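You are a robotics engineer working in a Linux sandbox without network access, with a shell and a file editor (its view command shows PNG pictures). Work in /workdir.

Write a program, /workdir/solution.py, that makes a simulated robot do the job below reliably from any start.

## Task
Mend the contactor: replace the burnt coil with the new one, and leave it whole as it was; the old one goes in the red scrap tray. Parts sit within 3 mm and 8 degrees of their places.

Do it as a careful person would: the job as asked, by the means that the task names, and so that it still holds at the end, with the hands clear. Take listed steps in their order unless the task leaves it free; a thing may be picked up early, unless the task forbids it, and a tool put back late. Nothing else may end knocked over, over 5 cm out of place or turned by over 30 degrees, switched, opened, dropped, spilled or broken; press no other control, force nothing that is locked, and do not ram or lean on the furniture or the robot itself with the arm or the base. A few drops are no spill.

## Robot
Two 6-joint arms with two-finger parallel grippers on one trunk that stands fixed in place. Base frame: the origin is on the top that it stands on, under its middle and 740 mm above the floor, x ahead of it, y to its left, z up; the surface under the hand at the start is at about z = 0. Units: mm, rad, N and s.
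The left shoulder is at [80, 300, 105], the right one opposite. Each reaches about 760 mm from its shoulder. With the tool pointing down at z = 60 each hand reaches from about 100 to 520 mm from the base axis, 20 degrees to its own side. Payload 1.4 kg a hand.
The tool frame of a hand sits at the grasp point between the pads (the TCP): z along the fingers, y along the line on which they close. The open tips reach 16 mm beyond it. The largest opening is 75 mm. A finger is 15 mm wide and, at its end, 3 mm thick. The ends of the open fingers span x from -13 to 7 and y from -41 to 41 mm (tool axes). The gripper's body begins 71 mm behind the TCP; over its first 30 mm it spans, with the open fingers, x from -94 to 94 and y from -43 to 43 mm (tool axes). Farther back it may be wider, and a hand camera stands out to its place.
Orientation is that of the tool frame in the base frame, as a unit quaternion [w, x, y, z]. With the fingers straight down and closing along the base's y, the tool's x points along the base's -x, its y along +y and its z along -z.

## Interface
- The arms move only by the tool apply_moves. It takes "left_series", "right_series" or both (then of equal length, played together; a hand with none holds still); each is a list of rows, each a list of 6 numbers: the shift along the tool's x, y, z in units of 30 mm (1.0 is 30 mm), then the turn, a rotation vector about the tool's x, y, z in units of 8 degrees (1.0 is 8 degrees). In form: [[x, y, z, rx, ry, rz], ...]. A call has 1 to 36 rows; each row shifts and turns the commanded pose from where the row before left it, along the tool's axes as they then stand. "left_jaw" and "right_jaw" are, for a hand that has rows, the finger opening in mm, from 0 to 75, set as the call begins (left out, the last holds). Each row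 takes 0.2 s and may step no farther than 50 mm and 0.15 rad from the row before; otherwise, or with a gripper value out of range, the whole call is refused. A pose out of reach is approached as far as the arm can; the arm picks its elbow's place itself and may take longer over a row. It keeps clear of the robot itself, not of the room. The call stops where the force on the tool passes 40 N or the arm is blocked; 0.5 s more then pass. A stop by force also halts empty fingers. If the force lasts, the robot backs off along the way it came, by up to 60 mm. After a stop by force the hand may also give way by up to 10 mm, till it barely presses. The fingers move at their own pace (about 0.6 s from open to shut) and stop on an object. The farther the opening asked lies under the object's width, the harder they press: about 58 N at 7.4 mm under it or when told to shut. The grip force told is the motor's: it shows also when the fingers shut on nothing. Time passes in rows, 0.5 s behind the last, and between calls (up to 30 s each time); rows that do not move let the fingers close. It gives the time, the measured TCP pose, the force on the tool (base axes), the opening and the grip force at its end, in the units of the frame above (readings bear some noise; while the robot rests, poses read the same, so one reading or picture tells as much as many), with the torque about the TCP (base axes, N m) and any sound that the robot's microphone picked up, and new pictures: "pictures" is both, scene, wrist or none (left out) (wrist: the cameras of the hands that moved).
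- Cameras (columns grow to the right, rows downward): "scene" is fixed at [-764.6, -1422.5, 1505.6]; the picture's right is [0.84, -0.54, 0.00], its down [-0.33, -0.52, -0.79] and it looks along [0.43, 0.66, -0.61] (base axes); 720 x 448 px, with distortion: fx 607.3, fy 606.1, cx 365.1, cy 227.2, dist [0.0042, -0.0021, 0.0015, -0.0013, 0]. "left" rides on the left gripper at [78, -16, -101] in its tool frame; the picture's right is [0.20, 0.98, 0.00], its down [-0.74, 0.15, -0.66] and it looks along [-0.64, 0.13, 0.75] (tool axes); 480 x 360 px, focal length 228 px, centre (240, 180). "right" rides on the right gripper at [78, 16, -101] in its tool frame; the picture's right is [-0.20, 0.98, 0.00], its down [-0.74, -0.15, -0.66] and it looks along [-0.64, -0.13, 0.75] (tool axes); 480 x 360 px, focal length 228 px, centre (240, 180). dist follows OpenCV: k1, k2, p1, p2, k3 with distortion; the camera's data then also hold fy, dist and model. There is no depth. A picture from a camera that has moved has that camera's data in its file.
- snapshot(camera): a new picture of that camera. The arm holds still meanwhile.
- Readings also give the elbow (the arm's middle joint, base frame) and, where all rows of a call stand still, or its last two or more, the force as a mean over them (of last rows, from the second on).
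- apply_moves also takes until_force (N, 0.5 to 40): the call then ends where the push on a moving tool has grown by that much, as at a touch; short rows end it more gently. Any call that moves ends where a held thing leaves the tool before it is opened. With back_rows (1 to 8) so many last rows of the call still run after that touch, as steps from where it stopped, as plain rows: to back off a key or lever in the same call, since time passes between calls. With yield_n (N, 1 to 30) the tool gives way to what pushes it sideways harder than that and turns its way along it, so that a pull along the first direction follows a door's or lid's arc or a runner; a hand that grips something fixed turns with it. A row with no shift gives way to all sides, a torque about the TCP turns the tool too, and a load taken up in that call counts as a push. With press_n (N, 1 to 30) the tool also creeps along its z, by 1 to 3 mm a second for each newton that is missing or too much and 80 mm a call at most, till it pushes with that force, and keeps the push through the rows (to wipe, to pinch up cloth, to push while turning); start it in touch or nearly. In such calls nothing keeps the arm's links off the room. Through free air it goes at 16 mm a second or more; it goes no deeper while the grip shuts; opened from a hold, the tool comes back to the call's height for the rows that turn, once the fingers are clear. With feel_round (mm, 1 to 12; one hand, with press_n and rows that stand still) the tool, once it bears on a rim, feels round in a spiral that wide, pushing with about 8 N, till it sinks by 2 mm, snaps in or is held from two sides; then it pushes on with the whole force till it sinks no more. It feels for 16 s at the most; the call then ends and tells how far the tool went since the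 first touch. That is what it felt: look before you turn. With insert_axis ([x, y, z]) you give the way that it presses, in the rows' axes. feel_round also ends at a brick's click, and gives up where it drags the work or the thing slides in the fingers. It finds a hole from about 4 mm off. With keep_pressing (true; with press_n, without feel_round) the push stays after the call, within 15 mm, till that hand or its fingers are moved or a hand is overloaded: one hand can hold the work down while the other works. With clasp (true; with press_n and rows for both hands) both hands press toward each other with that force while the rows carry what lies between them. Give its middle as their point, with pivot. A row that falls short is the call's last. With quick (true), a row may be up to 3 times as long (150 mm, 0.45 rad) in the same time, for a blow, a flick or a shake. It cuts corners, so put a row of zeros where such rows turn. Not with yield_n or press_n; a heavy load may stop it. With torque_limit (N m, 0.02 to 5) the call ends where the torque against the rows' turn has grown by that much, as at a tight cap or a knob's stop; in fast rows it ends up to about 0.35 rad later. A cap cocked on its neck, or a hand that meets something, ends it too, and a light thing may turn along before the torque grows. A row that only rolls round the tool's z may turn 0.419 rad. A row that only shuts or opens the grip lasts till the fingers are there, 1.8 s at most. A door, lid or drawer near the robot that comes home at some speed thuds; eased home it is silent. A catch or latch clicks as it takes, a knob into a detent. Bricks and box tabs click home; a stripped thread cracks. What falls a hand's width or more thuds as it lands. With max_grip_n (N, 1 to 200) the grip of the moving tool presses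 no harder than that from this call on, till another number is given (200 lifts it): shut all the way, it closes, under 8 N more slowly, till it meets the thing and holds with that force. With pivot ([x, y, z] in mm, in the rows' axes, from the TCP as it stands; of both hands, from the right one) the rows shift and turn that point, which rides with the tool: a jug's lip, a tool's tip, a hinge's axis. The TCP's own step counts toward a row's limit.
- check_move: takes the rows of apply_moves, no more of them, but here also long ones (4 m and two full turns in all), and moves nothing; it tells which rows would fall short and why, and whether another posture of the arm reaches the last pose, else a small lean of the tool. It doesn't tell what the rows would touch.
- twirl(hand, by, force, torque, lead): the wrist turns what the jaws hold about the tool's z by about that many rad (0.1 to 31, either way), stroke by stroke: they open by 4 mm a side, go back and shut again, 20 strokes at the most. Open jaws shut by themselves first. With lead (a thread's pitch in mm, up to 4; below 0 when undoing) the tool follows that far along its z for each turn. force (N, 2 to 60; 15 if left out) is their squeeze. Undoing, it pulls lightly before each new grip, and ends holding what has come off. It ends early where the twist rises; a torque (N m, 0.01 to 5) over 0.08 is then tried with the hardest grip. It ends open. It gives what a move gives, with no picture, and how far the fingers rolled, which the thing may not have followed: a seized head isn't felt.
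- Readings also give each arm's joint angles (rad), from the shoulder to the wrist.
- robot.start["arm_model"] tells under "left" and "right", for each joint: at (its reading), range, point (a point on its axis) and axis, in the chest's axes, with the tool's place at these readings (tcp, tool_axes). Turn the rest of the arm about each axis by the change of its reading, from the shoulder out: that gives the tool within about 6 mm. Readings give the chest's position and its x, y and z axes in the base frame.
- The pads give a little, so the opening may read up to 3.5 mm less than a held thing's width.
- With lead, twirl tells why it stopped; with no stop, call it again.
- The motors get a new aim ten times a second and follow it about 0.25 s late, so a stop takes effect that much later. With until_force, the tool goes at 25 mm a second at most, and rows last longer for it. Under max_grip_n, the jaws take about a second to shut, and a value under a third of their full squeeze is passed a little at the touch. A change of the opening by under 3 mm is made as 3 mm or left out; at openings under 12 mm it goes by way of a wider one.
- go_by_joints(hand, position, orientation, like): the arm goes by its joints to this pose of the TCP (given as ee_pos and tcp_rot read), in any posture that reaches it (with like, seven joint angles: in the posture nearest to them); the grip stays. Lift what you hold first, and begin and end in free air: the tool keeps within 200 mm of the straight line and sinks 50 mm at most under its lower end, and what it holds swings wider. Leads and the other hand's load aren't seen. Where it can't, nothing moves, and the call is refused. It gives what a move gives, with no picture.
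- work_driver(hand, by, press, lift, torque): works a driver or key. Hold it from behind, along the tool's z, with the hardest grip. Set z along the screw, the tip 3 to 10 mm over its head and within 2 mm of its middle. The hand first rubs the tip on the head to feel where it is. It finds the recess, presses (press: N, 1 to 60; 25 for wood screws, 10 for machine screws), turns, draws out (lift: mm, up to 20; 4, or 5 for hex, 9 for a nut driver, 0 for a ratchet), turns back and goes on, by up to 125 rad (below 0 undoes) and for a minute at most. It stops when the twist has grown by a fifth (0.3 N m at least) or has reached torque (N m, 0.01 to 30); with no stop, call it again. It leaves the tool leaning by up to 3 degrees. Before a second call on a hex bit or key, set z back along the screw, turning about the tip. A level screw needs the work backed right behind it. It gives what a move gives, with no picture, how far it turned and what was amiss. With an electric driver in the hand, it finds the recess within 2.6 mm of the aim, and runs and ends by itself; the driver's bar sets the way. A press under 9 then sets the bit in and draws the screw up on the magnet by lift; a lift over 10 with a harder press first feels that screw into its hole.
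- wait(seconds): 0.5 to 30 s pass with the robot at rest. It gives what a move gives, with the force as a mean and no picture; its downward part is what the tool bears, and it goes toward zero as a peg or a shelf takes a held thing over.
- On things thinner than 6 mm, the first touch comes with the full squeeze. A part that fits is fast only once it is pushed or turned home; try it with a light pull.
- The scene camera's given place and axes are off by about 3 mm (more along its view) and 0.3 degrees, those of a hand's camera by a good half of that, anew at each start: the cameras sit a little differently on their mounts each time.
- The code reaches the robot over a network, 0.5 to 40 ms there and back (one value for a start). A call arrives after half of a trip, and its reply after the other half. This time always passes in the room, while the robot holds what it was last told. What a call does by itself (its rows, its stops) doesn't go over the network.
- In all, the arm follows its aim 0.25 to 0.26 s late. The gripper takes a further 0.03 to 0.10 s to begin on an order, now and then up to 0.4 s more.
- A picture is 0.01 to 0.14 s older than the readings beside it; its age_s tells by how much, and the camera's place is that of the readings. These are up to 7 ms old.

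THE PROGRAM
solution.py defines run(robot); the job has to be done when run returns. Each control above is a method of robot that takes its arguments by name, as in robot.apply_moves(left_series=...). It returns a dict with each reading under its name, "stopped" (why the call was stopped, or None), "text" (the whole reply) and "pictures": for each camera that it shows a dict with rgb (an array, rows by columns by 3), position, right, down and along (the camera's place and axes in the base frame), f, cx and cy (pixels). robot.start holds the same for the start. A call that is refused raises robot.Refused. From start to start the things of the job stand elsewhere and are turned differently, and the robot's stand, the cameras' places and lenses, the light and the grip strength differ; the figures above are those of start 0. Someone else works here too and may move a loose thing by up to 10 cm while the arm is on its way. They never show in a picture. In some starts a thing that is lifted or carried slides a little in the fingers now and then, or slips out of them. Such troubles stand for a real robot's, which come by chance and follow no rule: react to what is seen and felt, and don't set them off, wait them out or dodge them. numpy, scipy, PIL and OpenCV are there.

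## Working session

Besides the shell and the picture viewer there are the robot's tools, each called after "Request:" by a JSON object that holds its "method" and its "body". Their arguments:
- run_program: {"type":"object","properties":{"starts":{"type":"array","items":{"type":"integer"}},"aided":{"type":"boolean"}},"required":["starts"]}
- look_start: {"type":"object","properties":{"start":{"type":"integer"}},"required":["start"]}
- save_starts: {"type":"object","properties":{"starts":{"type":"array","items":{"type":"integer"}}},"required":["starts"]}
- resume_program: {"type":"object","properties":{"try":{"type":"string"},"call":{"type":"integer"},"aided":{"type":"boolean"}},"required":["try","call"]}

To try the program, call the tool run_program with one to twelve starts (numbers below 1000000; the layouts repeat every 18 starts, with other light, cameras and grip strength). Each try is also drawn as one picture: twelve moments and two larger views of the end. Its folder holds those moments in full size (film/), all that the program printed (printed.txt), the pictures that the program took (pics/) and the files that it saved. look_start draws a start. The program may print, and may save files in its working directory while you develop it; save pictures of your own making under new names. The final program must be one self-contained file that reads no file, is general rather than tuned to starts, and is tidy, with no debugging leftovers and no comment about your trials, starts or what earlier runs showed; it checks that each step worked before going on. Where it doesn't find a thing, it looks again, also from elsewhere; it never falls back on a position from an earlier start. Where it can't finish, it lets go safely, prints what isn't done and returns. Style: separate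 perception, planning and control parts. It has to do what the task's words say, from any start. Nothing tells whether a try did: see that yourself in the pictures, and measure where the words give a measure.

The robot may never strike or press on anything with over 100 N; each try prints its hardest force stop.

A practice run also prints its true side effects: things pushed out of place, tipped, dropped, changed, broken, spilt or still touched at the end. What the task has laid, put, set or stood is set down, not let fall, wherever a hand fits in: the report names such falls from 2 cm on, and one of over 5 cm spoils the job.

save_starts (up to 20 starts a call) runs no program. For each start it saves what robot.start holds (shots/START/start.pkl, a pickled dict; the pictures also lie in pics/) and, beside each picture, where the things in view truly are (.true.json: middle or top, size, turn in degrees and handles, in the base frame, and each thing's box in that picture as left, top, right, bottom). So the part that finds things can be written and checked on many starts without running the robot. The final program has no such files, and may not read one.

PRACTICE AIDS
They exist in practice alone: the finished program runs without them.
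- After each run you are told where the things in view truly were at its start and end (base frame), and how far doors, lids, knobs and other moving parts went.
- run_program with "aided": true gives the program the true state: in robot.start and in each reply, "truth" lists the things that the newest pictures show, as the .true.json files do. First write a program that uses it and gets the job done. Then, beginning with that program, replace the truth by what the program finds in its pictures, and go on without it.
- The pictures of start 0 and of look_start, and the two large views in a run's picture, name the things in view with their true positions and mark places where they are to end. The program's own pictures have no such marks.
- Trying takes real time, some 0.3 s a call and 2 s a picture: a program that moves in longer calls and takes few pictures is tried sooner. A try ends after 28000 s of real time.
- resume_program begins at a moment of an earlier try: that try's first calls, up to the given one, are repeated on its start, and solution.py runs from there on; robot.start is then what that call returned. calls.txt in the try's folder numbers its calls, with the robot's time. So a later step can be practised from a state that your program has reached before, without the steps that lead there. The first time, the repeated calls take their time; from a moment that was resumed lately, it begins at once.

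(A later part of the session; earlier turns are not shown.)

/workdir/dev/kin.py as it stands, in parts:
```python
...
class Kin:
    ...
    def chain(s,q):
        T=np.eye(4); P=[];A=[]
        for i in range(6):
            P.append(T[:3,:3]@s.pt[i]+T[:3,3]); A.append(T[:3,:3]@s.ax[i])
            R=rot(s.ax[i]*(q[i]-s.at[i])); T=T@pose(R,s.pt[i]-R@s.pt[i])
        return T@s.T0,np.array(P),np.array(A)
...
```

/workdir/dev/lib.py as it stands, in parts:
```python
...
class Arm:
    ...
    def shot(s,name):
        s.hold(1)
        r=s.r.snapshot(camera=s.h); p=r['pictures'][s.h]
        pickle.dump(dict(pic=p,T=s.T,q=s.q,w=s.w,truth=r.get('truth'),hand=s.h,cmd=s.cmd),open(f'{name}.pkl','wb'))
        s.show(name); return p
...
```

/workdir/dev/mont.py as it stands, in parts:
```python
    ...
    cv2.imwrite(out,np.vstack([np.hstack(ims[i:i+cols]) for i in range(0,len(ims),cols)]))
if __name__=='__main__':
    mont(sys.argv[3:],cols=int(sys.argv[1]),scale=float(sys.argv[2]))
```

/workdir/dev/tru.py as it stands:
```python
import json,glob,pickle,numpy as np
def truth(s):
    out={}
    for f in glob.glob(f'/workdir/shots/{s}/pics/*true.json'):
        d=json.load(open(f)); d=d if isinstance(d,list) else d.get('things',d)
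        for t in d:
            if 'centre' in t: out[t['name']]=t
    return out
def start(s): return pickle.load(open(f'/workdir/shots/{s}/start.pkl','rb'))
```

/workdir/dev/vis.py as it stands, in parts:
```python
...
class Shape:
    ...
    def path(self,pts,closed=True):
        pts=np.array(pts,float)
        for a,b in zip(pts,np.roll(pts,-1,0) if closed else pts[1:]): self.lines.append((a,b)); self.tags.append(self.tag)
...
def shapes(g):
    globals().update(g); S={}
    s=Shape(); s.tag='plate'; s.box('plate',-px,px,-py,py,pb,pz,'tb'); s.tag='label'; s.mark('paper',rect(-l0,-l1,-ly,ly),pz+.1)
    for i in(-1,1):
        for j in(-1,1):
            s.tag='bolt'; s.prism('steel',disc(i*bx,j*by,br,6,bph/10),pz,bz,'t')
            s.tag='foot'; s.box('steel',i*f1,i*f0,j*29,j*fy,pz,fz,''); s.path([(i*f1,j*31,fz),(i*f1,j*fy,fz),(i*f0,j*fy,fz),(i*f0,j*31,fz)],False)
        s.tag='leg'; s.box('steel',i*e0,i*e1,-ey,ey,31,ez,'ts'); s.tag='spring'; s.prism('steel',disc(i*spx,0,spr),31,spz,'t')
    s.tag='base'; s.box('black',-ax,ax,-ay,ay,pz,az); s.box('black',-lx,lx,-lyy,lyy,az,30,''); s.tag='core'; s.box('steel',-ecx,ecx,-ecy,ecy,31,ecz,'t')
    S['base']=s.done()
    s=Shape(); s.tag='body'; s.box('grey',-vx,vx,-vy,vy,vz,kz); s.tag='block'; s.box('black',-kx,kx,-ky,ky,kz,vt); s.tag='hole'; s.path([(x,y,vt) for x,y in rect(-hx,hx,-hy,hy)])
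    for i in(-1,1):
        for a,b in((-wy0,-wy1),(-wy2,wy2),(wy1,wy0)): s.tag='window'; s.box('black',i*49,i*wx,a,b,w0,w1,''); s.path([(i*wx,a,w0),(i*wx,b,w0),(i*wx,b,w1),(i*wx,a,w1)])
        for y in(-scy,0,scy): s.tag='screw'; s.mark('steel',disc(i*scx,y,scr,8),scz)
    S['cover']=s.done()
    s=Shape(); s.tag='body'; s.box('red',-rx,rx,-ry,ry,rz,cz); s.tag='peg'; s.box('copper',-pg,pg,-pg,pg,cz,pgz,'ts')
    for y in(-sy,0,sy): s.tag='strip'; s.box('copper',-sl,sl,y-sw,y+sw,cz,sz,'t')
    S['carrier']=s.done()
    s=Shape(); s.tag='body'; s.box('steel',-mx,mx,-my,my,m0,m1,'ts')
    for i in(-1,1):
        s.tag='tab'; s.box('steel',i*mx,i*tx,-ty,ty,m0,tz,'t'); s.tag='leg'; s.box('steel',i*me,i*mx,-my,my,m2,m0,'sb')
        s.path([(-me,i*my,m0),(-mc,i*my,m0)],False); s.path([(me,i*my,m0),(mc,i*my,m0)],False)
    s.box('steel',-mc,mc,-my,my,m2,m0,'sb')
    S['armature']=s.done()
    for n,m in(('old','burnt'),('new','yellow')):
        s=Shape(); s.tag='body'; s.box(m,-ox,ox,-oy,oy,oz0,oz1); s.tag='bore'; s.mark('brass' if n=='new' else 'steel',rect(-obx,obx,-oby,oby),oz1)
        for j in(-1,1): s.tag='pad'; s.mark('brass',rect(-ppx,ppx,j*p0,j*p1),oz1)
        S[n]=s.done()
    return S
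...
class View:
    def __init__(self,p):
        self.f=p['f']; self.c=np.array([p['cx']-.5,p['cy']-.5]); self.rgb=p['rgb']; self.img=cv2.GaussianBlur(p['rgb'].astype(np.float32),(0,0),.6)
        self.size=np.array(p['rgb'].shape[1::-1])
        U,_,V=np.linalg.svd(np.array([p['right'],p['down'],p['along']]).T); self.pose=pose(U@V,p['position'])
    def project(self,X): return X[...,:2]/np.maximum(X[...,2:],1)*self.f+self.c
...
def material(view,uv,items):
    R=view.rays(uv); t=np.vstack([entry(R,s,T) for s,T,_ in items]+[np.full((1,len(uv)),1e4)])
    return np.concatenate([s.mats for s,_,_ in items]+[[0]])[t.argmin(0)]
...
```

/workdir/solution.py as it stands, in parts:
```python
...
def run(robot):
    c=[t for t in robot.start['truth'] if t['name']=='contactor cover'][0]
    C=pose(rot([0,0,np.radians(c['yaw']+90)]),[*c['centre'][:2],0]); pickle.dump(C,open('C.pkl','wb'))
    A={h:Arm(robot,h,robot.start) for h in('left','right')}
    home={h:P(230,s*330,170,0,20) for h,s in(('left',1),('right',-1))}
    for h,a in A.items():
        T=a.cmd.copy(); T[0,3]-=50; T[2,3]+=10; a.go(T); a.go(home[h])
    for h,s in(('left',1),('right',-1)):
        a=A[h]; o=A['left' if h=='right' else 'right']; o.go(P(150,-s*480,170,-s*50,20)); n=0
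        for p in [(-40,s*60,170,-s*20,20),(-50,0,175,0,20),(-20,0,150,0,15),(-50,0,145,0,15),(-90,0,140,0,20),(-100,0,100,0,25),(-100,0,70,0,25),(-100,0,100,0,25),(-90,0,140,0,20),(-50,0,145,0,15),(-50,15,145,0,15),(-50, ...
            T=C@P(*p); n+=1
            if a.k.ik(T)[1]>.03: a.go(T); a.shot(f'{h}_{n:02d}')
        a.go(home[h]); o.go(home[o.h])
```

View /tmp/v.png

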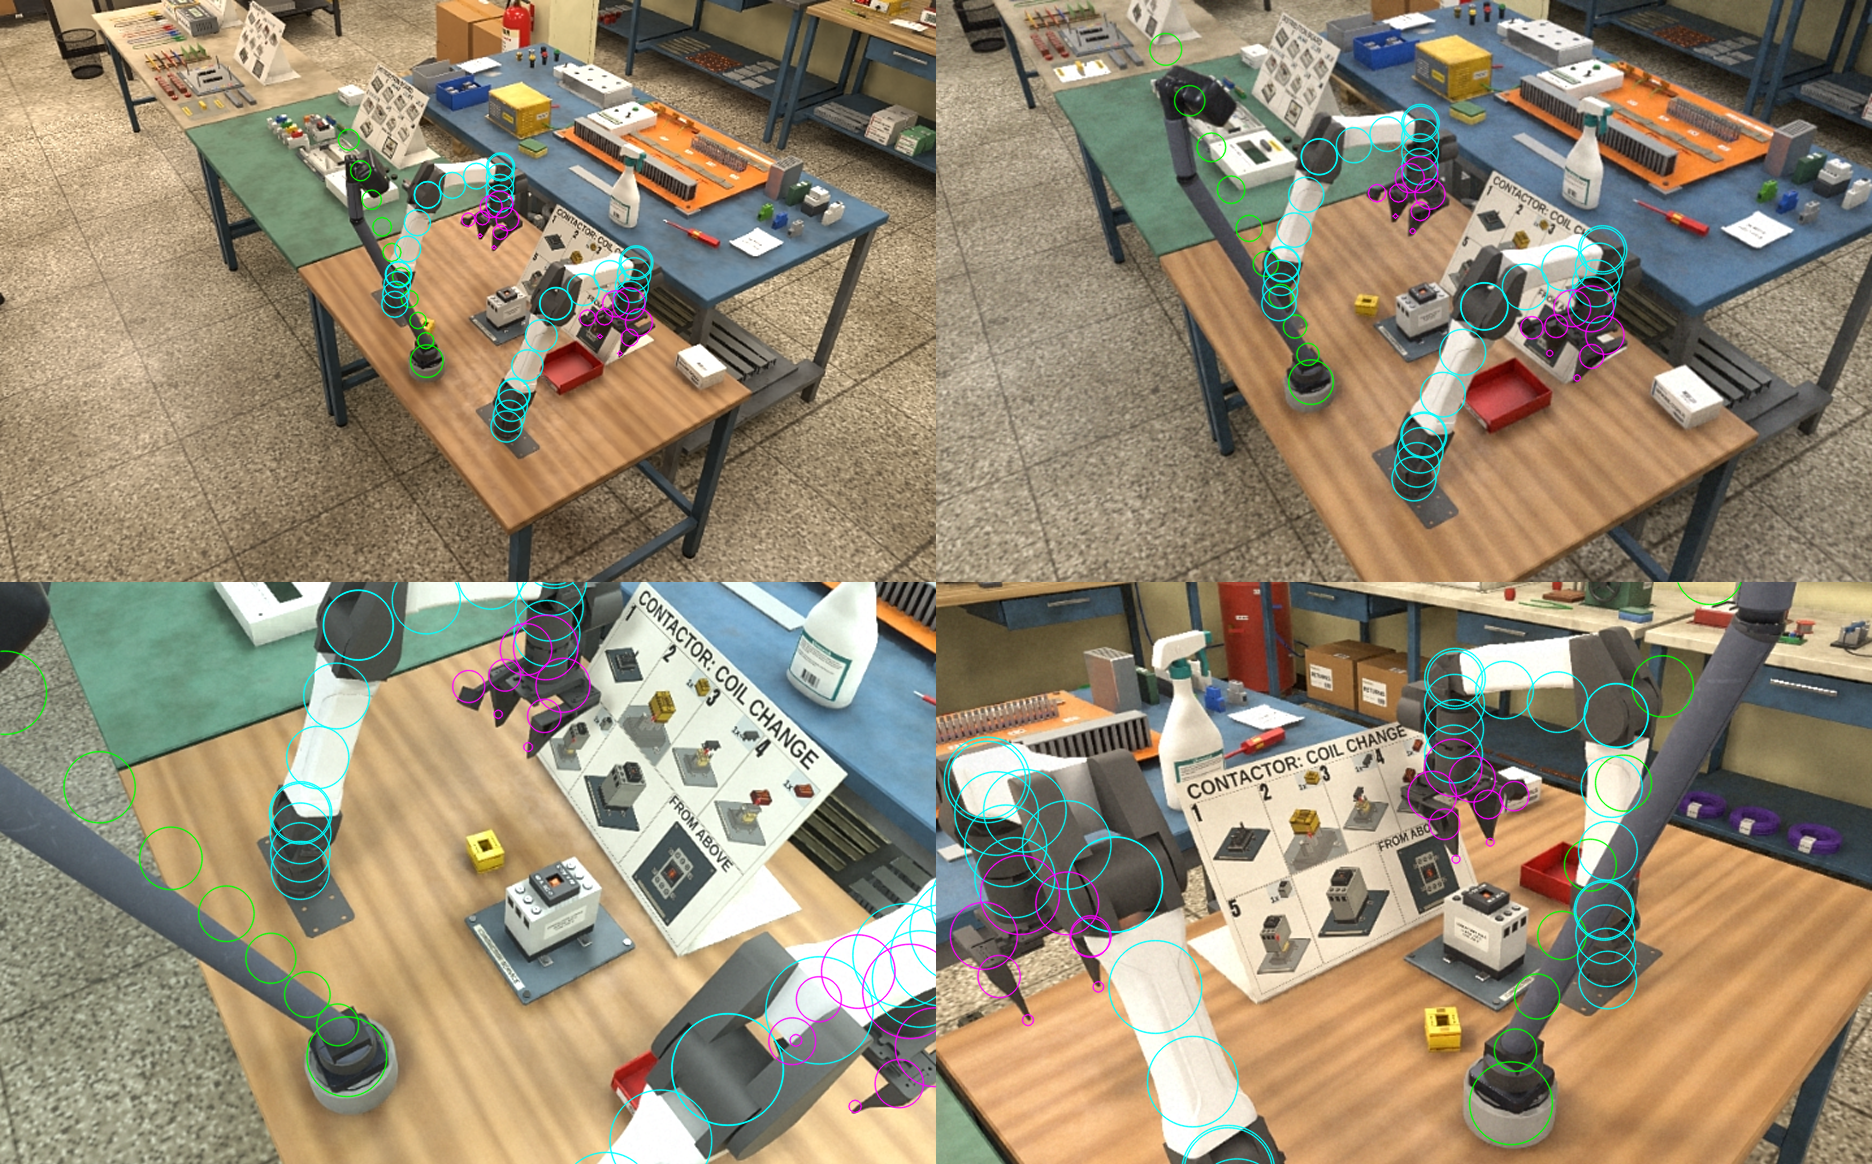

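```bash
mkdir -p /workdir/src && cd /workdir/src && cat > 1_geometry.py <<'E'
"""Mend the contactor: swap its burnt coil for the new one and scrap the burnt one.

Things are found by matching their models to pictures, and the same pictures
correct the arms' readings. The file has five parts: geometry and models,
perception, planning, control, and the job. Units are mm, rad and N; a pose is
a 4 x 4 matrix, in the base frame unless another is named.
"""
from collections import namedtuple
from functools import lru_cache
from itertools import product

import cv2
import numpy as np
from scipy.spatial import ConvexHull, cKDTree
from scipy.spatial.transform import Rotation


class Trouble(Exception):
    """A step did not work out."""


# =============================================================================
# Geometry and models
# =============================================================================

def rot(vector):
    """Rotation matrices of rotation vectors."""
    return Rotation.from_rotvec(vector).as_matrix()


def rotvec(matrix):
    """Rotation vectors of rotation matrices."""
    return Rotation.from_matrix(matrix).as_rotvec()


def pose(rotation, position):
    """Poses from rotation matrices and positions."""
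    out = np.zeros(np.shape(rotation)[:-2] + (4, 4))
    out[..., :3, :3], out[..., :3, 3], out[..., 3, 3] = rotation, position, 1
    return out


def pose_from_axes(axes, position):
    """The pose whose x, y and z lie nearest to three rounded axes."""
    u, _, v = np.linalg.svd(np.transpose(axes))
    return pose(u @ v, position)


def upright(x=0, y=0, z=0, yaw=0):
    """The pose of something that stands upright."""
    return pose(rot([0, 0, yaw]), [x, y, z])


def inv(frame):
    return np.linalg.inv(frame)


def apply(frame, points):
    """Points given in a frame, in the frame that its pose is given in."""
    return points @ np.swapaxes(frame[..., :3, :3], -1, -2) + (
        frame[:3, 3] if frame.ndim == 2 else frame[..., None, :3, 3])


def twisted(frame, twist, centre):
    """A pose turned about a centre by twist[:3] and shifted by twist[3:]."""
    turn = rot(twist[:3])
    return pose(turn, centre - turn @ centre + twist[3:]) @ frame


def twist_between(first, second, centre):
    """The twist about a centre that takes the first pose to the second."""
    change = second @ inv(first)
    return np.r_[rotvec(change[:3, :3]), apply(change, centre) - centre]


def wrap(angle):
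    return (angle + np.pi) % (2 * np.pi) - np.pi


def heading(frame):
    return np.arctan2(frame[1, 0], frame[0, 0])


def rectangle(x0, x1, y0, y1):
    return [(x0, y0), (x1, y0), (x1, y1), (x0, y1)]


def polygon(x, y, radius, sides):
    angles = np.arange(sides) * 2 * np.pi / sides
    return np.c_[x + radius * np.cos(angles), y + radius * np.sin(angles)]


def cuboid(x0, x1, y0, y1, z0, z1):
    return np.array(list(product((x0, x1), (y0, y1), (z0, z1))), float)


def hull_planes(solids):
    """The outward face planes of convex solids, padded to one length."""
    faces = [np.unique(ConvexHull(solid).equations.round(5), axis=0) for solid in solids]
    most = max(map(len, faces))
    return np.array([np.resize(face, (most, 4)) for face in faces], np.float32)


# Typical colour, and the spread of its brightness and of its hue (on a log scale).
MATERIALS = {
    'bench': ((195, 150, 108), .5, .12),
    'plate': ((105, 125, 140), .35, .05),
    'paper': ((235, 232, 215), .25, .05),
    'black': ((58, 58, 60), .45, .06),
    'steel': ((140, 140, 140), .9, .15),
    'grey': ((200, 200, 196), .3, .05),
    'red': ((150, 58, 46), .4, .15),
    'tray': ((170, 45, 38), .4, .2),
    'copper': ((230, 130, 70), .5, .2),
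    'yellow': ((215, 185, 45), .35, .2),
    'burnt': ((70, 58, 48), .6, .1),
    'brass': ((170, 145, 70), .8, .4),
}
BENCH = 0


class Shape:
    """A thing as convex solids of known materials, and the edges that show on it."""

    def __init__(self):
        self.solids, self.materials, self.edges = [], [], []

    def solid(self, material, corners):
        self.solids.append(np.array(corners, float))
        self.materials.append(list(MATERIALS).index(material))

    def line(self, *points):
        self.edges += zip(points, points[1:])

    def prism(self, material, outline, z0, z1, show='top sides foot'):
        low, high = ([(x, y, z) for x, y in outline] for z in (z0, z1))
        self.solid(material, low + high)
        if 'top' in show:
            self.line(*high, high[0])
        if 'foot' in show:
            self.line(*low, low[0])
        if 'sides' in show:
            self.edges += zip(low, high)

    def box(self, material, x0, x1, y0, y1, z0, z1, show='top sides foot'):
        self.prism(material, rectangle(x0, x1, y0, y1), z0, z1, show)

    def patch(self, material, x0, x1, y0, y1, z):
        self.box(material, x0, x1, y0, y1, z - .5, z + .05, 'top')

    def include(self, other, height, with_edges):
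        """Add another shape that sits at some height in this one."""
        self.solids += [solid + (0, 0, height) for solid in other.solids]
        self.materials += list(other.materials)
        if with_edges:
            self.edges += list(other.edges + (0, 0, height))

    def finish(self, bulk=None):
        """Close the shape. Its bulk is the coarse outline that a hand keeps clear of."""
        self.edges = np.array(self.edges, float).reshape(-1, 2, 3)
        self.materials = np.array(self.materials)
        self.planes = hull_planes(self.solids)
        self.corners = np.vstack(self.solids)
        self.low, self.high = self.corners.min(0), self.corners.max(0)
        self.centre = (self.low + self.high) / 2
        self.bulk = hull_planes(bulk or [cuboid(*np.c_[self.low, self.high].ravel())])
        return self


# Each model has its origin under its middle. The contactor's parts are long in x.

def cover_shape():
    shape = Shape()
    shape.box('grey', -50, 50, -29, 29, 0, 72.3)
    shape.box('black', -22, 22, -22.4, 22.4, 72.3, 88.1)
    for x, (y0, y1) in product((-50.05, 50.05), ((-24, -12), (-6, 6), (12, 24))):
        shape.box('black', .98 * x, x, y0, y1, 50, 64.2, '')
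        shape.line((x, y0, 50), (x, y1, 50), (x, y1, 64.2), (x, y0, 64.2), (x, y0, 50))
    return shape.finish()


def carrier_shape():
    shape = Shape()
    shape.box('red', -34, 34, -18, 18, 0, 18.6)
    shape.box('copper', -5, 5, -5, 5, 18.6, 38.5, 'top sides')
    for y in (-12, 0, 12):
        shape.box('copper', -31.2, 31.2, y - 3.6, y + 3.6, 18.6, 19.8, 'top')
    return shape.finish()


def armature_shape():
    shape = Shape()
    shape.box('steel', -29.2, 29.2, -10, 10, 9.3, 23, 'top sides')
    shape.box('steel', -7, 7, -10, 10, 0, 9.3, 'sides foot')
    for side in (-1, 1):
        shape.box('steel', side * 29.2, side * 44, -7.1, 7.1, 9.3, 11, 'top')
        shape.box('steel', side * 20.7, side * 29.2, -10, 10, 0, 9.3, 'sides foot')
        for y in (-10, 10):
            shape.line((side * 7, y, 9.3), (side * 20.7, y, 9.3))
    return shape.finish()


def coil_shape(material, bore):
    shape = Shape()
    shape.box(material, -19, 19, -23.1, 23.1, 0, 30.1)
    shape.patch(bore, -8.6, 8.6, -11.2, 11.2, 30.1)
    for side in (-1, 1):
        shape.patch('brass', -5.8, 5.8, side * 14, side * 21, 30.1)
    return shape.finish()


def tray_shape():
    shape = Shape()
    shape.box('tray', -75, 75, -60, 60, 0, 3, 'foot')
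    for side in (-1, 1):
        shape.box('tray', side * 71, side * 75, -60, 60, 3, 40, '')
        shape.box('tray', -75, 75, side * 56, side * 60, 3, 40, '')
    rim = [(x, y, 40) for x, y in rectangle(-75, 75, -60, 60)]
    shape.line(*rim, rim[0])
    shape.edges += [((x, y, 0), (x, y, z)) for x, y, z in rim]
    return shape.finish(shape.solids)


def leaflet_shape():
    shape = Shape()
    face = [(-96, -210, 1), (-96, 210, 1), (22, 210, 265), (22, -210, 265)]
    shape.solid('paper', face + [(x + 2, y, z - 1) for x, y, z in face])
    shape.line(*face, face[0])
    shape.box('paper', -94, 96, -210, 210, 0, 2, 'top')
    return shape.finish([np.vstack(shape.solids)])


# width: across the fingers; seat: height of its foot in the contactor; grip: height of the
# grasp point over its foot; gates: heights over the seat at which it is lined up on its way in.
Part = namedtuple('Part', 'shape width seat grip gates')
PARTS = {
    'cover': Part(cover_shape(), 58, 26, 54, (95, 50, 12)),
    'contact carrier': Part(carrier_shape(), 36, 71, 20.5, (26, 13)),
    'armature': Part(armature_shape(), 20, 55.5, 24, (26, 12)),
    'burnt coil': Part(coil_shape('burnt', 'steel'), 46, 31, 25, (46, 27)),
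    'new coil': Part(coil_shape('yellow', 'brass'), 46, 31, 25, (46, 27)),
}
SHAPES = {'scrap tray': tray_shape(), 'leaflet': leaflet_shape(),
          **{name: part.shape for name, part in PARTS.items()}}
TRAY_FLOOR = 3


@lru_cache
def contactor_shape(seated):
    """The base on its plate with the named parts in it. Only fixed edges count."""
    shape = Shape()
    shape.box('plate', -83.9, 83.9, -74, 74, 0, 8.5, 'top foot')
    shape.patch('paper', -82.3, -72.3, -56, 56, 8.6)
    shape.box('black', -49.8, 49.8, -29, 29, 8.5, 25.1)
    shape.box('black', -47, 47, -26, 26, 25.1, 30, '')
    shape.box('steel', -5.6, 5.6, -8.6, 8.6, 31, 52.5, 'top')
    for i in (-1, 1):
        shape.box('steel', i * 21.1, i * 29.2, -10, 10, 31, 51.5, 'top sides')
        shape.prism('steel', polygon(i * 38, 0, 5.5, 8), 31, 64.4, 'top')
        for j in (-1, 1):
            shape.prism('steel', polygon(i * 76.1, j * 66.3, 5, 8), 8.5, 11.2, 'top')
            shape.box('steel', i * 23.2, i * 37, j * 29, j * 44.6, 8.5, 12.3, '')
            shape.line(*[(i * x, j * y, 12.3)
                         for x, y in ((23.2, 31), (23.2, 44.6), (37, 44.6), (37, 31))])
    for name in seated:
        shape.include(PARTS[name].shape, PARTS[name].seat, name == 'cover')
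    top = max(solid[:, 2].max() for solid in shape.solids)
    return shape.finish([cuboid(-84, 84, -74, 74, 0, 12), cuboid(-50, 50, -29, 29, 0, top)])


# Sections of a finger, from the tip back: z, x of its far side, y of its inner and outer side.
FINGER = ((16, -2, 0, 3), (-13, -18, 1, 8), (-52, -32, 3, 25.5), (-72, -32, 3, 25.5))


@lru_cache
def gripper_shape(opening):
    """The gripper in the tool frame, with the outline that its camera sees of the fingers."""
    shape = Shape()
    for side in (-1, 1):
        sections = [[(x, side * (opening / 2 + y), z) for x in (far, 6.8) for y in (inner, outer)]
                    for z, far, inner, outer in FINGER]
        for first, second in zip(sections, sections[1:]):
            shape.solid('black', first + second)
        shape.line(*[section[0] for section in sections[:-1]])
        shape.line(*[section[3] for section in sections[:-1]])
    shape.box('black', -94, 8, -70, 70, -100, -62, '')
    return shape.finish()


def links_shape(links):
    """Round links, each given by its two ends and its radius."""
    shape = Shape()
    for start, end, radius in links:
        along = np.subtract(end, start) / np.linalg.norm(np.subtract(end, start))
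        across = np.linalg.svd(along[None])[2][1:]
        ring = polygon(0, 0, radius, 8) @ across
        shape.solid('black', np.r_[ring + start, ring + end])
    return shape.finish(shape.solids)


MAST = links_shape([((0, 0, 0), (0, 0, 50), 48), ((0, 0, 50), (0, 0, 95), 38),
                    ((0, 0, 90), (-175, 0, 520), 26), ((-175, 0, 500), (-175, 0, 760), 32)])

# A shape at a pose, and by how much it may reach beyond its model.
Body = namedtuple('Body', 'shape pose slack', defaults=(np.eye(4), 1.))
E
cat > 2_perception.py <<'E'


# =============================================================================
# Perception
# =============================================================================

def tone(rgb):
    """Colours as brightness and two hues, on a log scale where lighting only adds."""
    level = np.log(np.asarray(rgb, np.float32) + 15)
    red, green, blue = np.moveaxis(level, -1, 0)
    return np.stack([level.mean(-1), red - green, blue - green], -1)


TONES = tone([colour for colour, _, _ in MATERIALS.values()])
TONE_SPREADS = np.array([(light, hue, hue) for _, light, hue in MATERIALS.values()], np.float32)

# pose: where the model fits; quality: share of its edges that the picture shows;
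# information: inverse covariance of a twist about the model's centre; support: edge points used.
Match = namedtuple('Match', 'pose quality information support')


def reported_camera(picture):
    return pose_from_axes([picture[k] for k in ('right', 'down', 'along')], picture['position'])


def belief(turn, shift, axes=np.eye(3)):
    """The information of a twist with these spreads about and along some axes."""
    frame = np.kron(np.eye(2), axes)
    spread = np.r_[np.broadcast_to(turn, 3), np.broadcast_to(shift, 3)]
    return frame @ np.diag(1. / spread ** 2) @ frame.T


class View:
    """A picture, the pose of its camera, and the robot's parts that may block it."""

    def __init__(self, picture, camera, blockers):
        self.camera, self.blockers = camera, blockers
        self.focal = np.array([picture['f'], picture.get('fy', picture['f'])])
        self.middle = np.array([picture['cx'], picture['cy']]) - .5
        self.size = np.array(picture['rgb'].shape[1::-1])
        image = np.asarray(picture['rgb'], np.float32)
        if picture.get('dist') is not None:
            lens = np.r_[np.c_[np.diag(self.focal), self.middle], [[0, 0, 1]]]
            image = cv2.undistort(image, lens, np.array(picture['dist'], float))
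        self.image = cv2.GaussianBlur(image, (0, 0), .6)
        self._odds = None

    def project(self, points):
        """Pixels and depths of points."""
        local = (points - self.camera[:3, 3]) @ self.camera[:3, :3]
        pixels = local[..., :2] / np.maximum(local[..., 2:], 1) * self.focal + self.middle
        return pixels, local[..., 2]

    def rays(self, pixels):
        plane = (pixels - self.middle) / self.focal
        return np.c_[plane, np.ones(len(plane))] @ self.camera[:3, :3].T

    def inside(self, pixels):
        return ((pixels > 2) & (pixels < self.size - 3)).all(-1)

    def colours(self, pixels):
        where = pixels.astype(np.float32)
        return cv2.remap(self.image, where[..., 0], where[..., 1], cv2.INTER_CUBIC,
                         borderMode=cv2.BORDER_REPLICATE).clip(0)

    def entries(self, rays, body):
        """For each solid of a body and each ray: at how many ray lengths it enters, or inf."""
        eye = apply(inv(body.pose), self.camera[:3, 3]).astype(np.float32)
        planes = body.shape.planes.transpose(1, 0, 2)
        height = np.float32(body.slack) - planes[..., :3] @ eye - planes[..., 3]
        slope = planes[..., :3] @ (rays @ body.pose[:3, :3]).astype(np.float32).T
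        reach = height[..., None] / np.where(np.abs(slope) < 1e-9, np.float32(1e-9), slope)
        enter = np.where(slope < 0, reach, 0).max(0)
        leave = np.where(slope >= 0, reach, np.inf).min(0)
        return np.where(enter < leave, enter, np.inf)

    def cast(self, pixels, bodies):
        """Depth and material of what pixels show of some bodies: inf and the bench if nothing."""
        rays = self.rays(pixels)
        depths = np.vstack([np.full(len(rays), np.inf)]
                           + [self.entries(rays, body._replace(slack=0)) for body in bodies])
        materials = np.concatenate([[BENCH]] + [body.shape.materials for body in bodies])
        return depths.min(0), materials[depths.argmin(0)]

    def sees(self, points, others):
        """Which points lie in the picture with nothing in front of them."""
        pixels, depth = self.project(points)
        seen = (depth > 20) & self.inside(pixels)
        for body in [*others, *self.blockers]:
            seen[seen] = (self.entries(points[seen] - self.camera[:3, 3], body) >= 1).all(0)
        return seen

    def odds(self):
        """Per material and pixel, the log odds that it shows that material."""
        if self._odds is None:
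            tones = tone(self.image)
            tones -= self._lighting(tones)
            density = np.array([np.exp(-.5 * (((tones - mean) / spread) ** 2).sum(-1))
                                / spread.prod() for mean, spread in zip(TONES, TONE_SPREADS)])
            anything = .5 * density[BENCH] + 3
            self._odds = np.log(.9 * density / anything + .1).clip(max=2.5)
        return self._odds

    @staticmethod
    def _lighting(tones):
        """The picture's brightness and colour cast, told by how the bench looks."""
        cast = np.zeros(3, np.float32)
        tones = tones[::4, ::4].reshape(-1, 3) - TONES[BENCH]
        for spread in ((.5, .12, .15), (.4, .06, .08), (.3, .05, .06)):
            weight = np.exp(-.5 * (((tones - cast) / spread) ** 2).sum(1))
            cast = (weight @ tones / (weight.sum() + 30)).astype(np.float32)
        return cast

    def blocked(self, others):
        """A mask of the pixels that the robot or some other bodies cover."""
        step = 4
        pixels = np.mgrid[step // 2:self.size[0]:step, step // 2:self.size[1]:step].T
        rays = self.rays(pixels.reshape(-1, 2))
        covered = np.zeros(len(rays), bool)
        for body in [*others, *self.blockers]:
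            covered |= np.isfinite(self.entries(rays, body)).any(0)
        mask = covered.reshape(pixels.shape[:2]).astype(np.uint8)
        return cv2.resize(mask, tuple(self.size), interpolation=cv2.INTER_NEAREST) > 0


def edge_points(view, shape, frame, others):
    """Points on a model's visible edges, with normals, weights and the materials beside them."""
    ends = apply(frame, shape.edges)
    span = np.linalg.norm(np.diff(view.project(ends)[0], axis=1)[:, 0], axis=1)
    counts = np.clip(np.round((span - 1.5) / 2.5), 0, 150).astype(int)
    edge = np.repeat(np.arange(len(ends)), counts)
    rank = np.arange(len(edge)) - np.repeat(np.cumsum(counts) - counts, counts)
    along = ends[edge, 1] - ends[edge, 0]
    points = ends[edge, 0] + along * ((rank + .8) / (counts[edge] + .6))[:, None]
    seen = view.sees(points, [Body(shape, frame, -.25), *others])
    points, along, edge = points[seen], along[seen], edge[seen]
    pixels = view.project(points)[0]
    tangents = view.project(points + .01 * along)[0] - pixels
    normals = tangents[:, ::-1] * (-1, 1) / np.linalg.norm(tangents, axis=1, keepdims=True)

    # Edges that run side by side in the picture blur together, so they count for less.
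    weights = np.ones(len(points))
    i, j = cKDTree(pixels).query_pairs(2.8, output_type='ndarray').T
    gap = np.abs(((pixels[i] - pixels[j]) * normals[i]).sum(1))
    parallel = np.abs((normals[i] * normals[j]).sum(1)) > .9
    crowded = (edge[i] != edge[j]) & parallel & (gap > .4) & (gap < 2.2)
    weights[i[crowded]] = weights[j[crowded]] = .25

    beside = np.r_[pixels - 1.3 * normals, pixels + 1.3 * normals]
    sides = view.cast(beside, [Body(shape, frame), *others, *view.blockers])[1]
    return points, normals, weights, sides.reshape(2, -1)


def edge_evidence(view, pixels, normals, sides, reach):
    """Offsets along the normals at which the picture has an edge, and how well each one fits."""
    steps = np.arange(-reach - 2, reach + 2.01, .5)
    across = pixels[:, None] + steps[:, None] * normals[:, None]
    tangents = (normals[:, ::-1] * (1, -1))[:, None]
    profile = sum(view.colours(across + k * tangents) for k in (-1.2, 0, 1.2)) / 3
    slope = np.linalg.norm(profile[:, 4:-2] - profile[:, 2:-4], axis=2)
    before, peak, after = slope[:, :-2], slope[:, 1:-1], slope[:, 2:]
    bend = np.minimum(before - 2 * peak + after, -1e-6)
    offsets = steps[4:-4] + np.clip(.25 * (before - after) / bend, -.3, .3)
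    strength = ((peak >= after) & (peak > before)) * peak ** 2 / (peak ** 2 + 64)

    tones = tone(profile)
    jump = tones[:, 7:-1] - tones[:, 1:-7]
    expected = (TONES[sides[1]] - TONES[sides[0]])[:, None]
    spread = np.hypot(*TONE_SPREADS[sides])[:, None] * (1, .8, .8) + .15 * np.abs(expected)
    jump, expected = jump / spread, expected / spread
    scale = np.clip((jump * expected).sum(2) / ((expected ** 2).sum(2) + 1e-6), .6, 1.2)
    likeness = np.exp(-.5 * ((jump - scale[..., None] * expected) ** 2).sum(2))
    unknown_ground = np.where((sides == BENCH).any(0), .2, .05)[:, None]
    return offsets, strength * np.minimum(1, unknown_ground + 1.5 * likeness)


def fit(view, shape, guess, prior, others=(), reaches=(4, 2.5, 1.5), twist=None):
    """Pull a model from a guess (plus a first twist) onto the picture's edges."""
    centre = apply(guess, shape.centre)
    twist = np.zeros(6) if twist is None else twist
    for reach in reaches:
        frame = twisted(guess, twist, centre)
        points, normals, weights, sides = edge_points(view, shape, frame, others)
        if len(points) < 10:
            return Match(guess, 0., np.zeros((6, 6)), 0.)
        model, pixels = apply(inv(frame), points), view.project(points)[0]
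        offsets, evidence = edge_evidence(view, pixels, normals, sides, reach)
        for blur in reach * np.array([.5, .45, .4, .3, .25, .25]):
            points = apply(twisted(guess, twist, centre), model)
            moved, depth = view.project(points)
            misses = offsets - ((moved - pixels) * normals).sum(1, keepdims=True)
            votes = evidence * np.exp(-.5 * (misses / blur) ** 2)
            best = np.arange(len(points)), votes.argmax(1)
            trust = weights * votes[best] * evidence[best] / (votes.sum(1) + .15)
            trust /= (2.5 * blur) ** 2
            slope = np.c_[normals * view.focal, -(normals * (moved - view.middle)).sum(1)]
            slope = slope / depth[:, None] @ view.camera[:3, :3].T
            jacobian = np.c_[np.cross(points - centre - twist[3:], slope), slope]
            information = jacobian.T @ (jacobian * trust[:, None])
            step = np.linalg.solve(information + prior,
                                   jacobian.T @ (trust * misses[best]) - prior @ twist)
            twist = np.r_[rotvec(rot(step[:3]) @ rot(twist[:3])), twist[3:] + step[3:]]
    shown = (evidence * np.exp(-.5 * (misses / .7) ** 2)).max(1)
    return Match(twisted(guess, twist, centre), weights @ shown / weights.sum(),
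                 information, weights.sum())


def colour_template(view, shape, frame):
    """Points of a model that the view shows, their materials, and points just around it."""
    outline, depth = view.project(apply(frame, shape.corners))
    if depth.min() < 25:
        return None
    low, high = outline.min(0), outline.max(0)
    grid = np.linspace(-.12, 1.12, 15)
    pixels = low + np.stack(np.meshgrid(grid, grid), -1).reshape(-1, 2) * (high - low)
    depth, materials = view.cast(pixels, [Body(shape, frame)])
    hit = np.isfinite(depth)
    if not hit.any():
        return None
    gap, nearest = cKDTree(np.argwhere(hit.reshape(15, 15))).query(np.argwhere(np.ones((15, 15))))
    points = view.camera[:3, 3] + view.rays(pixels) * depth[hit][nearest, None]
    return points[hit], materials[hit], points[~hit & (gap < 1.5)]


def search(view, shape, middle, radius, stances, others=(), count=6):
    """The places within a radius where a model's colours fit best, as (score, pose), best first.

    The stances are the poses about the origin in which the thing may stand or lie."""
    odds = view.odds() * ~view.blocked(others)
    odds = np.pad(odds, ((0, 0), (1, 1), (1, 1)))
    size = (shape.high - shape.low).max()

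    def scores(frame, shifts):
        template = colour_template(view, shape, frame)
        if template is None:
            return np.full(len(shifts), -np.inf)
        inner, materials, around = template
        main = np.full(len(around), np.bincount(materials).argmax())
        total = 0
        for points, kinds, weight in ((inner, materials, 1), (around, main, -.4)):
            pixels = view.project(points + shifts[:, None])[0]
            column, row = np.clip(pixels + 1.5, 0, view.size + 1).astype(int).T
            total = total + weight * odds[kinds[:, None], row, column].sum(0) / max(len(kinds), 1)
        return total

    def grid(step, reach):
        line = np.arange(-reach, reach + 1) * step
        return np.array([(x, y, 0) for x in line for y in line])

    step = size / 10
    tile = min(np.linalg.norm(view.camera[:3, 3] - (*middle, 0)) / 4, 2 * radius)
    reach = int(np.ceil(tile / step / 2))
    tiles = grid((2 * reach + 1) * step, int(radius / ((2 * reach + 1) * step) + .5)) + (*middle, 0)
    shifts, found = grid(step, reach), []
    for centre in tiles:
        near = shifts[np.linalg.norm((centre + shifts)[:, :2] - middle, axis=1) <= radius]
        near = near[view.project(centre + near)[1] > 20]
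        if not (np.abs(view.project(centre + near)[0] / view.size - .5) < .7).all(1).any():
            continue
        for stance in stances:
            score = scores(upright(*centre) @ stance, near)
            found.append((score.max(), upright(*centre + near[score.argmax()]) @ stance))

    places, shifts = [], grid(step / 3, 3)
    for _, frame in sorted(found, key=lambda item: -item[0])[:count]:
        trials = [twisted(frame, np.array([0, 0, turn, 0, 0, 0]), apply(frame, shape.centre))
                  for turn in np.radians([-8, -4, 0, 4, 8])]
        score = np.array([scores(trial, shifts) for trial in trials])
        turn, shift = np.unravel_index(score.argmax(), score.shape)
        places.append((score.max(), upright(*shifts[shift]) @ trials[turn]))
    return sorted(places, key=lambda item: -item[0])


def locate(view, shape, middle, radius, stances, prior, others=()):
    """Find a thing by its colours, then by its edges. Gives its score and match, or None."""
    found = [(score, fit(view, shape, frame, prior, others, (6, 4, 2.5, 1.5)))
             for score, frame in search(view, shape, middle, radius, stances, others) if score > 0]
    return max(found, key=lambda item: item[0] + 4 * item[1].quality, default=None)


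def turns(degrees, base=np.eye(4)):
    """Stances made by turning one stance about the vertical."""
    return [upright(yaw=yaw) @ base for yaw in np.radians(degrees)]
E
cat > /workdir/dev/build.sh <<'E'
cd /workdir && cat src/[1-9]_*.py > dev/core.py
E
sh /workdir/dev/build.sh
cat > /workdir/dev/show.py <<'E'
import cv2,numpy as np
import core as c
def draw(view,items,k=2,g=.85):
    im=cv2.resize(view.image[:,:,::-1].clip(0,255),None,fx=k,fy=k,interpolation=cv2.INTER_CUBIC).clip(0,255); im=(255*(im/255.)**g).astype(np.uint8)
    for shape,T,others in items:
        P,nor,w,m=c.edge_points(view,shape,T,others)
        if not len(P): continue
        u=view.project(P)[0]; off,st=c.edge_evidence(view,u,nor,m,1.5); q=(st*np.exp(-.5*(off/.7)**2)).max(1)
        for p,a,b in zip(u,q,w): cv2.circle(im,tuple(((p+.5)*k*8-4).astype(int)),8,(255,255,0) if b<1 else (0,255,0) if a>.4 else (255,0,255),-1,cv2.LINE_AA,3)
    return im
def sheet(ims,cols,out='/tmp/v.png'):
    ims=list(ims)
    while len(ims)%cols: ims.append(ims[0]*0)
    cv2.imwrite(out,np.vstack([np.hstack(ims[i:i+cols]) for i in range(0,len(ims),cols)]))
E
cd /workdir; cat > /tmp/t8.py <<'E'
import sys,time; sys.path.insert(0,'dev')
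from tru import *; from core import *; import kin, show
np.set_printoptions(suppress=True,linewidth=200)
def armbody(st,h):
    K=kin.Kin(st,h); T,P,A=K.chain(K.at)
    return [Body(links_shape([(P[0]*[1,1,0],P[1]+[0,0,30],45),(P[1],P[2]+(P[2]-P[1])*.15,45),(P[2]-(P[3]-P[2])*.15,P[3],48),(P[3]+[0,0,30],apply(T,np.array([-44,0,-70])),48)])),Body(gripper_shape(75),T,6)]
NM={'contactor':'contactor cover','new coil':'new coil','scrap tray':'red scrap tray','leaflet':'contactor leaflet'}
full=('burnt coil','armature','contact carrier','cover')
if __name__=='__main__':
  stats={}
  for s in range(54):
    st=start(s); tr=truth(s%18); p=st['pictures']['scene']
    v=View(p,reported_camera(p),[Body(MAST)]+armbody(st,'left')+armbody(st,'right'))
    B=[Body(contactor_shape(full) if n=='contactor' else SHAPES[n],upright(*tr[k]['centre'][:2],0,np.radians(tr[k]['yaw']+90))) for n,k in NM.items()]
    px=np.mgrid[0:720:3,0:448:3].T; d,m=v.cast(px.reshape(-1,2),B); m=m.reshape(px.shape[:2])
    t=tone(v.image); cast=v._lighting(t); t=(t-cast)[::3,::3]; free=~v.blocked([])[::3,::3]
    r=v.rays(px.reshape(-1,2)); g=(v.camera[:3,3]-r*v.camera[2,3]/r[:,2:]).reshape(*m.shape,3)
    onb=(g[...,0]>50)&(g[...,0]<500)&(np.abs(g[...,1]-tr['contactor cover']['centre'][1])<350)
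    for i,n in enumerate(MATERIALS):
        sel=cv2.erode(((m==i)&free&(onb|(i>0))).astype(np.uint8),np.ones((2,2)))>0
        if sel.sum()>3: stats.setdefault(n,[]).append(t[sel][np.random.randint(sel.sum(),size=200)])
    if s%6==0: print(s,cast.round(2))
  for n,x in stats.items():
    x=np.vstack(x); md=np.median(x,0); sd=1.48*np.median(np.abs(x-md),0); g=md[0]-(md[1]+md[2])/3
    print(n,(np.exp([g+md[1],g,g+md[2]])-15).round(),sd.round(2),MATERIALS[n])
E
python3 /tmp/t8.py
```

```text
0 [-0.07 -0.12  0.09]
6 [ 0.11 -0.04  0.02]
12 [-0.17  0.01 -0.05]
18 [-0.1  -0.01 -0.  ]
24 [-0.06  0.02 -0.02]
30 [-0.11 -0.02 -0.01]
36 [-0.1  -0.06  0.02]
42 [ 0.11 -0.04  0.05]
48 [-0.03  0.01 -0.04]
bench [192. 148. 107.] [0.11 0.02 0.04] ((195, 150, 108), 0.5, 0.12)
plate [ 98. 104. 107.] [0.2  0.04 0.04] ((105, 125, 140), 0.35, 0.05)
paper [196. 185. 171.] [0.29 0.02 0.03] ((235, 232, 215), 0.25, 0.05)
black [94. 91. 88.] [0.4  0.03 0.04] ((58, 58, 60), 0.45, 0.06)
grey [171. 164. 154.] [0.15 0.03 0.04] ((200, 200, 196), 0.3, 0.05)
tray [154.  41.  34.] [0.46 0.32 0.08] ((170, 45, 38), 0.4, 0.2)
yellow [169. 132.  43.] [0.34 0.07 0.4 ] ((215, 185, 45), 0.35, 0.2)
brass [140. 112.  33.] [0.91 0.11 0.32] ((170, 145, 70), 0.8, 0.4)
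steel [81. 81. 81.] [0.38 0.04 0.05] ((140, 140, 140), 0.9, 0.15)
```

```bash
cd /workdir; cat > /tmp/t9.py <<'E'
import sys,time; sys.path.insert(0,'dev')
from tru import *; from core import *; import kin, show
np.set_printoptions(suppress=True,linewidth=200)
full=('burnt coil','armature','contact carrier','cover')
nm={'cover':'cover','carrier':'contact carrier','armature':'armature','old':'burnt coil'}
items=[(f,tuple(nm[p] for p in parts),PP['base']) for f,parts,PP in pickle.load(open('/tmp/fits.pkl','rb'))]+[(d['f'],full,d['Tc']) for d in pickle.load(open('/tmp/f7.pkl','rb'))[::2] if d['qual']>.5]
stats={}
for f,parts,Tc in items:
    d=pickle.load(open(f,'rb')); cam=inv(Tc); tool=cam@inv(reported_camera(d['pic']))@d['T']
    v=View(d['pic'],cam,[Body(gripper_shape(round(d['w'])),tool,3)])
    px=np.mgrid[0:480:2,0:360:2].T; dd,m=v.cast(px.reshape(-1,2),[Body(contactor_shape(parts))]); m=m.reshape(px.shape[:2])
    t=tone(v.image); cast=v._lighting(t); t=(t-cast)[::2,::2]; free=~v.blocked([])[::2,::2]
    r=v.rays(px.reshape(-1,2)); g=(v.camera[:3,3]-r*v.camera[2,3]/r[:,2:]).reshape(*m.shape,3)
    onb=(np.abs(g[...,0])<110)&(np.abs(g[...,1])<150)
    key=f.split('/')[1][4:]+d['hand'][0]
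    for i,n in enumerate(MATERIALS):
        sel=cv2.erode(((m==i)&free&(onb|(i>0))).astype(np.uint8),np.ones((2,2)))>0
        if sel.sum()>3: stats.setdefault(n,{}).setdefault(key,[]).append(t[sel][np.random.randint(sel.sum(),size=200)])
    stats.setdefault('cast',{}).setdefault(key,[]).append(cast[None])
def summ(x):
    md=np.median(x,0); sd=np.percentile(np.abs(x-md),80,0)/1.28; g=md[0]-(md[1]+md[2])/3
    return (np.exp([g+md[1],g,g+md[2]])-15).round(),sd.round(2)
for n,D in stats.items():
    if n=='cast': print([(k,np.vstack(x).mean(0).round(2).tolist(),np.vstack(x).std(0).round(2).tolist()) for k,x in D.items()]); continue
    print(n,*summ(np.vstack([np.vstack(x) for x in D.values()])),MATERIALS[n])
    if n in('plate','grey'): print('    ',[(k,summ(np.vstack(x))[0].tolist()) for k,x in D.items()])
E
python3 /tmp/t9.py
```

```text
bench [194. 149. 108.] [0.16 0.03 0.05] ((195, 150, 108), 0.5, 0.12)
plate [112. 117. 118.] [0.23 0.03 0.03] ((105, 125, 140), 0.35, 0.05)
     [('start3l', [117.0, 124.0, 128.0]), ('start1l', [108.0, 113.0, 113.0]), ('start1r', [110.0, 115.0, 115.0]), ('start4l', [106.0, 110.0, 109.0]), ('start4r', [110.0, 114.0, 114.0]), ('start7l', [95.0, 98.0, 100.0]), ('start7r', [114.0, 117.0, 118.0]), ('start10l', [117.0, 121.0, 120.0]), ('start10r', [118.0, 122.0, 120.0]), ('start14l', [77.0, 84.0, 89.0]), ('start14r', [91.0, 97.0, 99.0]), ('start16l', [113.0, 119.0, 121.0]), ('start16r', [117.0, 122.0, 124.0])]
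paper [198. 188. 170.] [0.23 0.01 0.03] ((235, 232, 215), 0.25, 0.05)
black [51. 48. 46.] [0.52 0.03 0.04] ((58, 58, 60), 0.45, 0.06)
steel [170. 163. 157.] [0.33 0.02 0.04] ((140, 140, 140), 0.9, 0.15)
grey [163. 155. 143.] [0.24 0.02 0.03] ((200, 200, 196), 0.3, 0.05)
     [('start3l', [182.0, 178.0, 171.0]), ('start1l', [167.0, 159.0, 144.0]), ('start1r', [169.0, 160.0, 144.0]), ('start4l', [151.0, 143.0, 131.0]), ('start4r', [160.0, 151.0, 139.0]), ('start7l', [125.0, 119.0, 111.0]), ('start7r', [121.0, 114.0, 106.0]), ('start10l', [164.0, 155.0, 140.0]), ('start10r', [168.0, 157.0, 141.0]), ('start14l', [146.0, 142.0, 135.0]), ('start14r', [165.0, 160.0, 152.0]), ('start16l', [180.0, 174.0, 161.0]), ('start16r', [179.0, 172.0, 159.0])]
[('start3l', [-0.05999999865889549, -0.029999999329447746, 0.009999999776482582], [0.05000000074505806, 0.009999999776482582, 0.019999999552965164]), ('start1l', [0.10999999940395355, -0.029999999329447746, 0.03999999910593033], [0.03999999910593033, 0.009999999776482582, 0.009999999776482582]), ('start1r', [0.1599999964237213, -0.05000000074505806, 0.05999999865889549], [0.05999999865889549, 0.009999999776482582, 0.009999999776482582]), ('start4l', [0.11999999731779099, -0.03999999910593033, 0.03999999910593033], [0.05000000074505806, 0.009999999776482582, 0.009999999776482582]), ('start4r', [0.1599999964237213, -0.07000000029802322, 0.05999999865889549], [0.05999999865889549, 0.009999999776482582, 0.009999999776482582]), ('start7l', [-0.019999999552965164, -0.03999999910593033, -0.009999999776482582], [0.05000000074505806, 0.009999999776482582, 0.019999999552965164]), ('start7r', [0.03999999910593033, -0.05999999865889549, -0.009999999776482582], [0.03999999910593033, 0.009999999776482582, 0.009999999776482582]), ('start10l', [0.14000000059604645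, -0.05999999865889549, 0.07999999821186066], [0.07000000029802322, 0.009999999776482582, 0.009999999776482582]), ('start10r', [0.1899999976158142, -0.07000000029802322, 0.10000000149011612], [0.03999999910593033, 0.0, 0.009999999776482582]), ('start14l', [-0.12999999523162842, -0.009999999776482582, -0.03999999910593033], [0.0, 0.0, 0.0]), ('start14r', [-0.029999999329447746, -0.03999999910593033, -0.019999999552965164], [0.05999999865889549, 0.009999999776482582, 0.009999999776482582]), ('start16l', [-0.07000000029802322, 0.009999999776482582, 0.019999999552965164], [0.029999999329447746, 0.0, 0.009999999776482582]), ('start16r', [-0.03999999910593033, -0.0, 0.019999999552965164], [0.05000000074505806, 0.0, 0.009999999776482582])]
red [133.  53.  39.] [0.27 0.1  0.07] ((150, 58, 46), 0.4, 0.15)
copper [205. 117.  73.] [0.55 0.24 0.33] ((230, 130, 70), 0.5, 0.2)
burnt [43. 35. 30.] [0.43 0.05 0.04] ((70, 58, 48), 0.6, 0.1)
brass [99. 80. 59.] [0.36 0.04 0.06] ((170, 145, 70), 0.8, 0.4)
```

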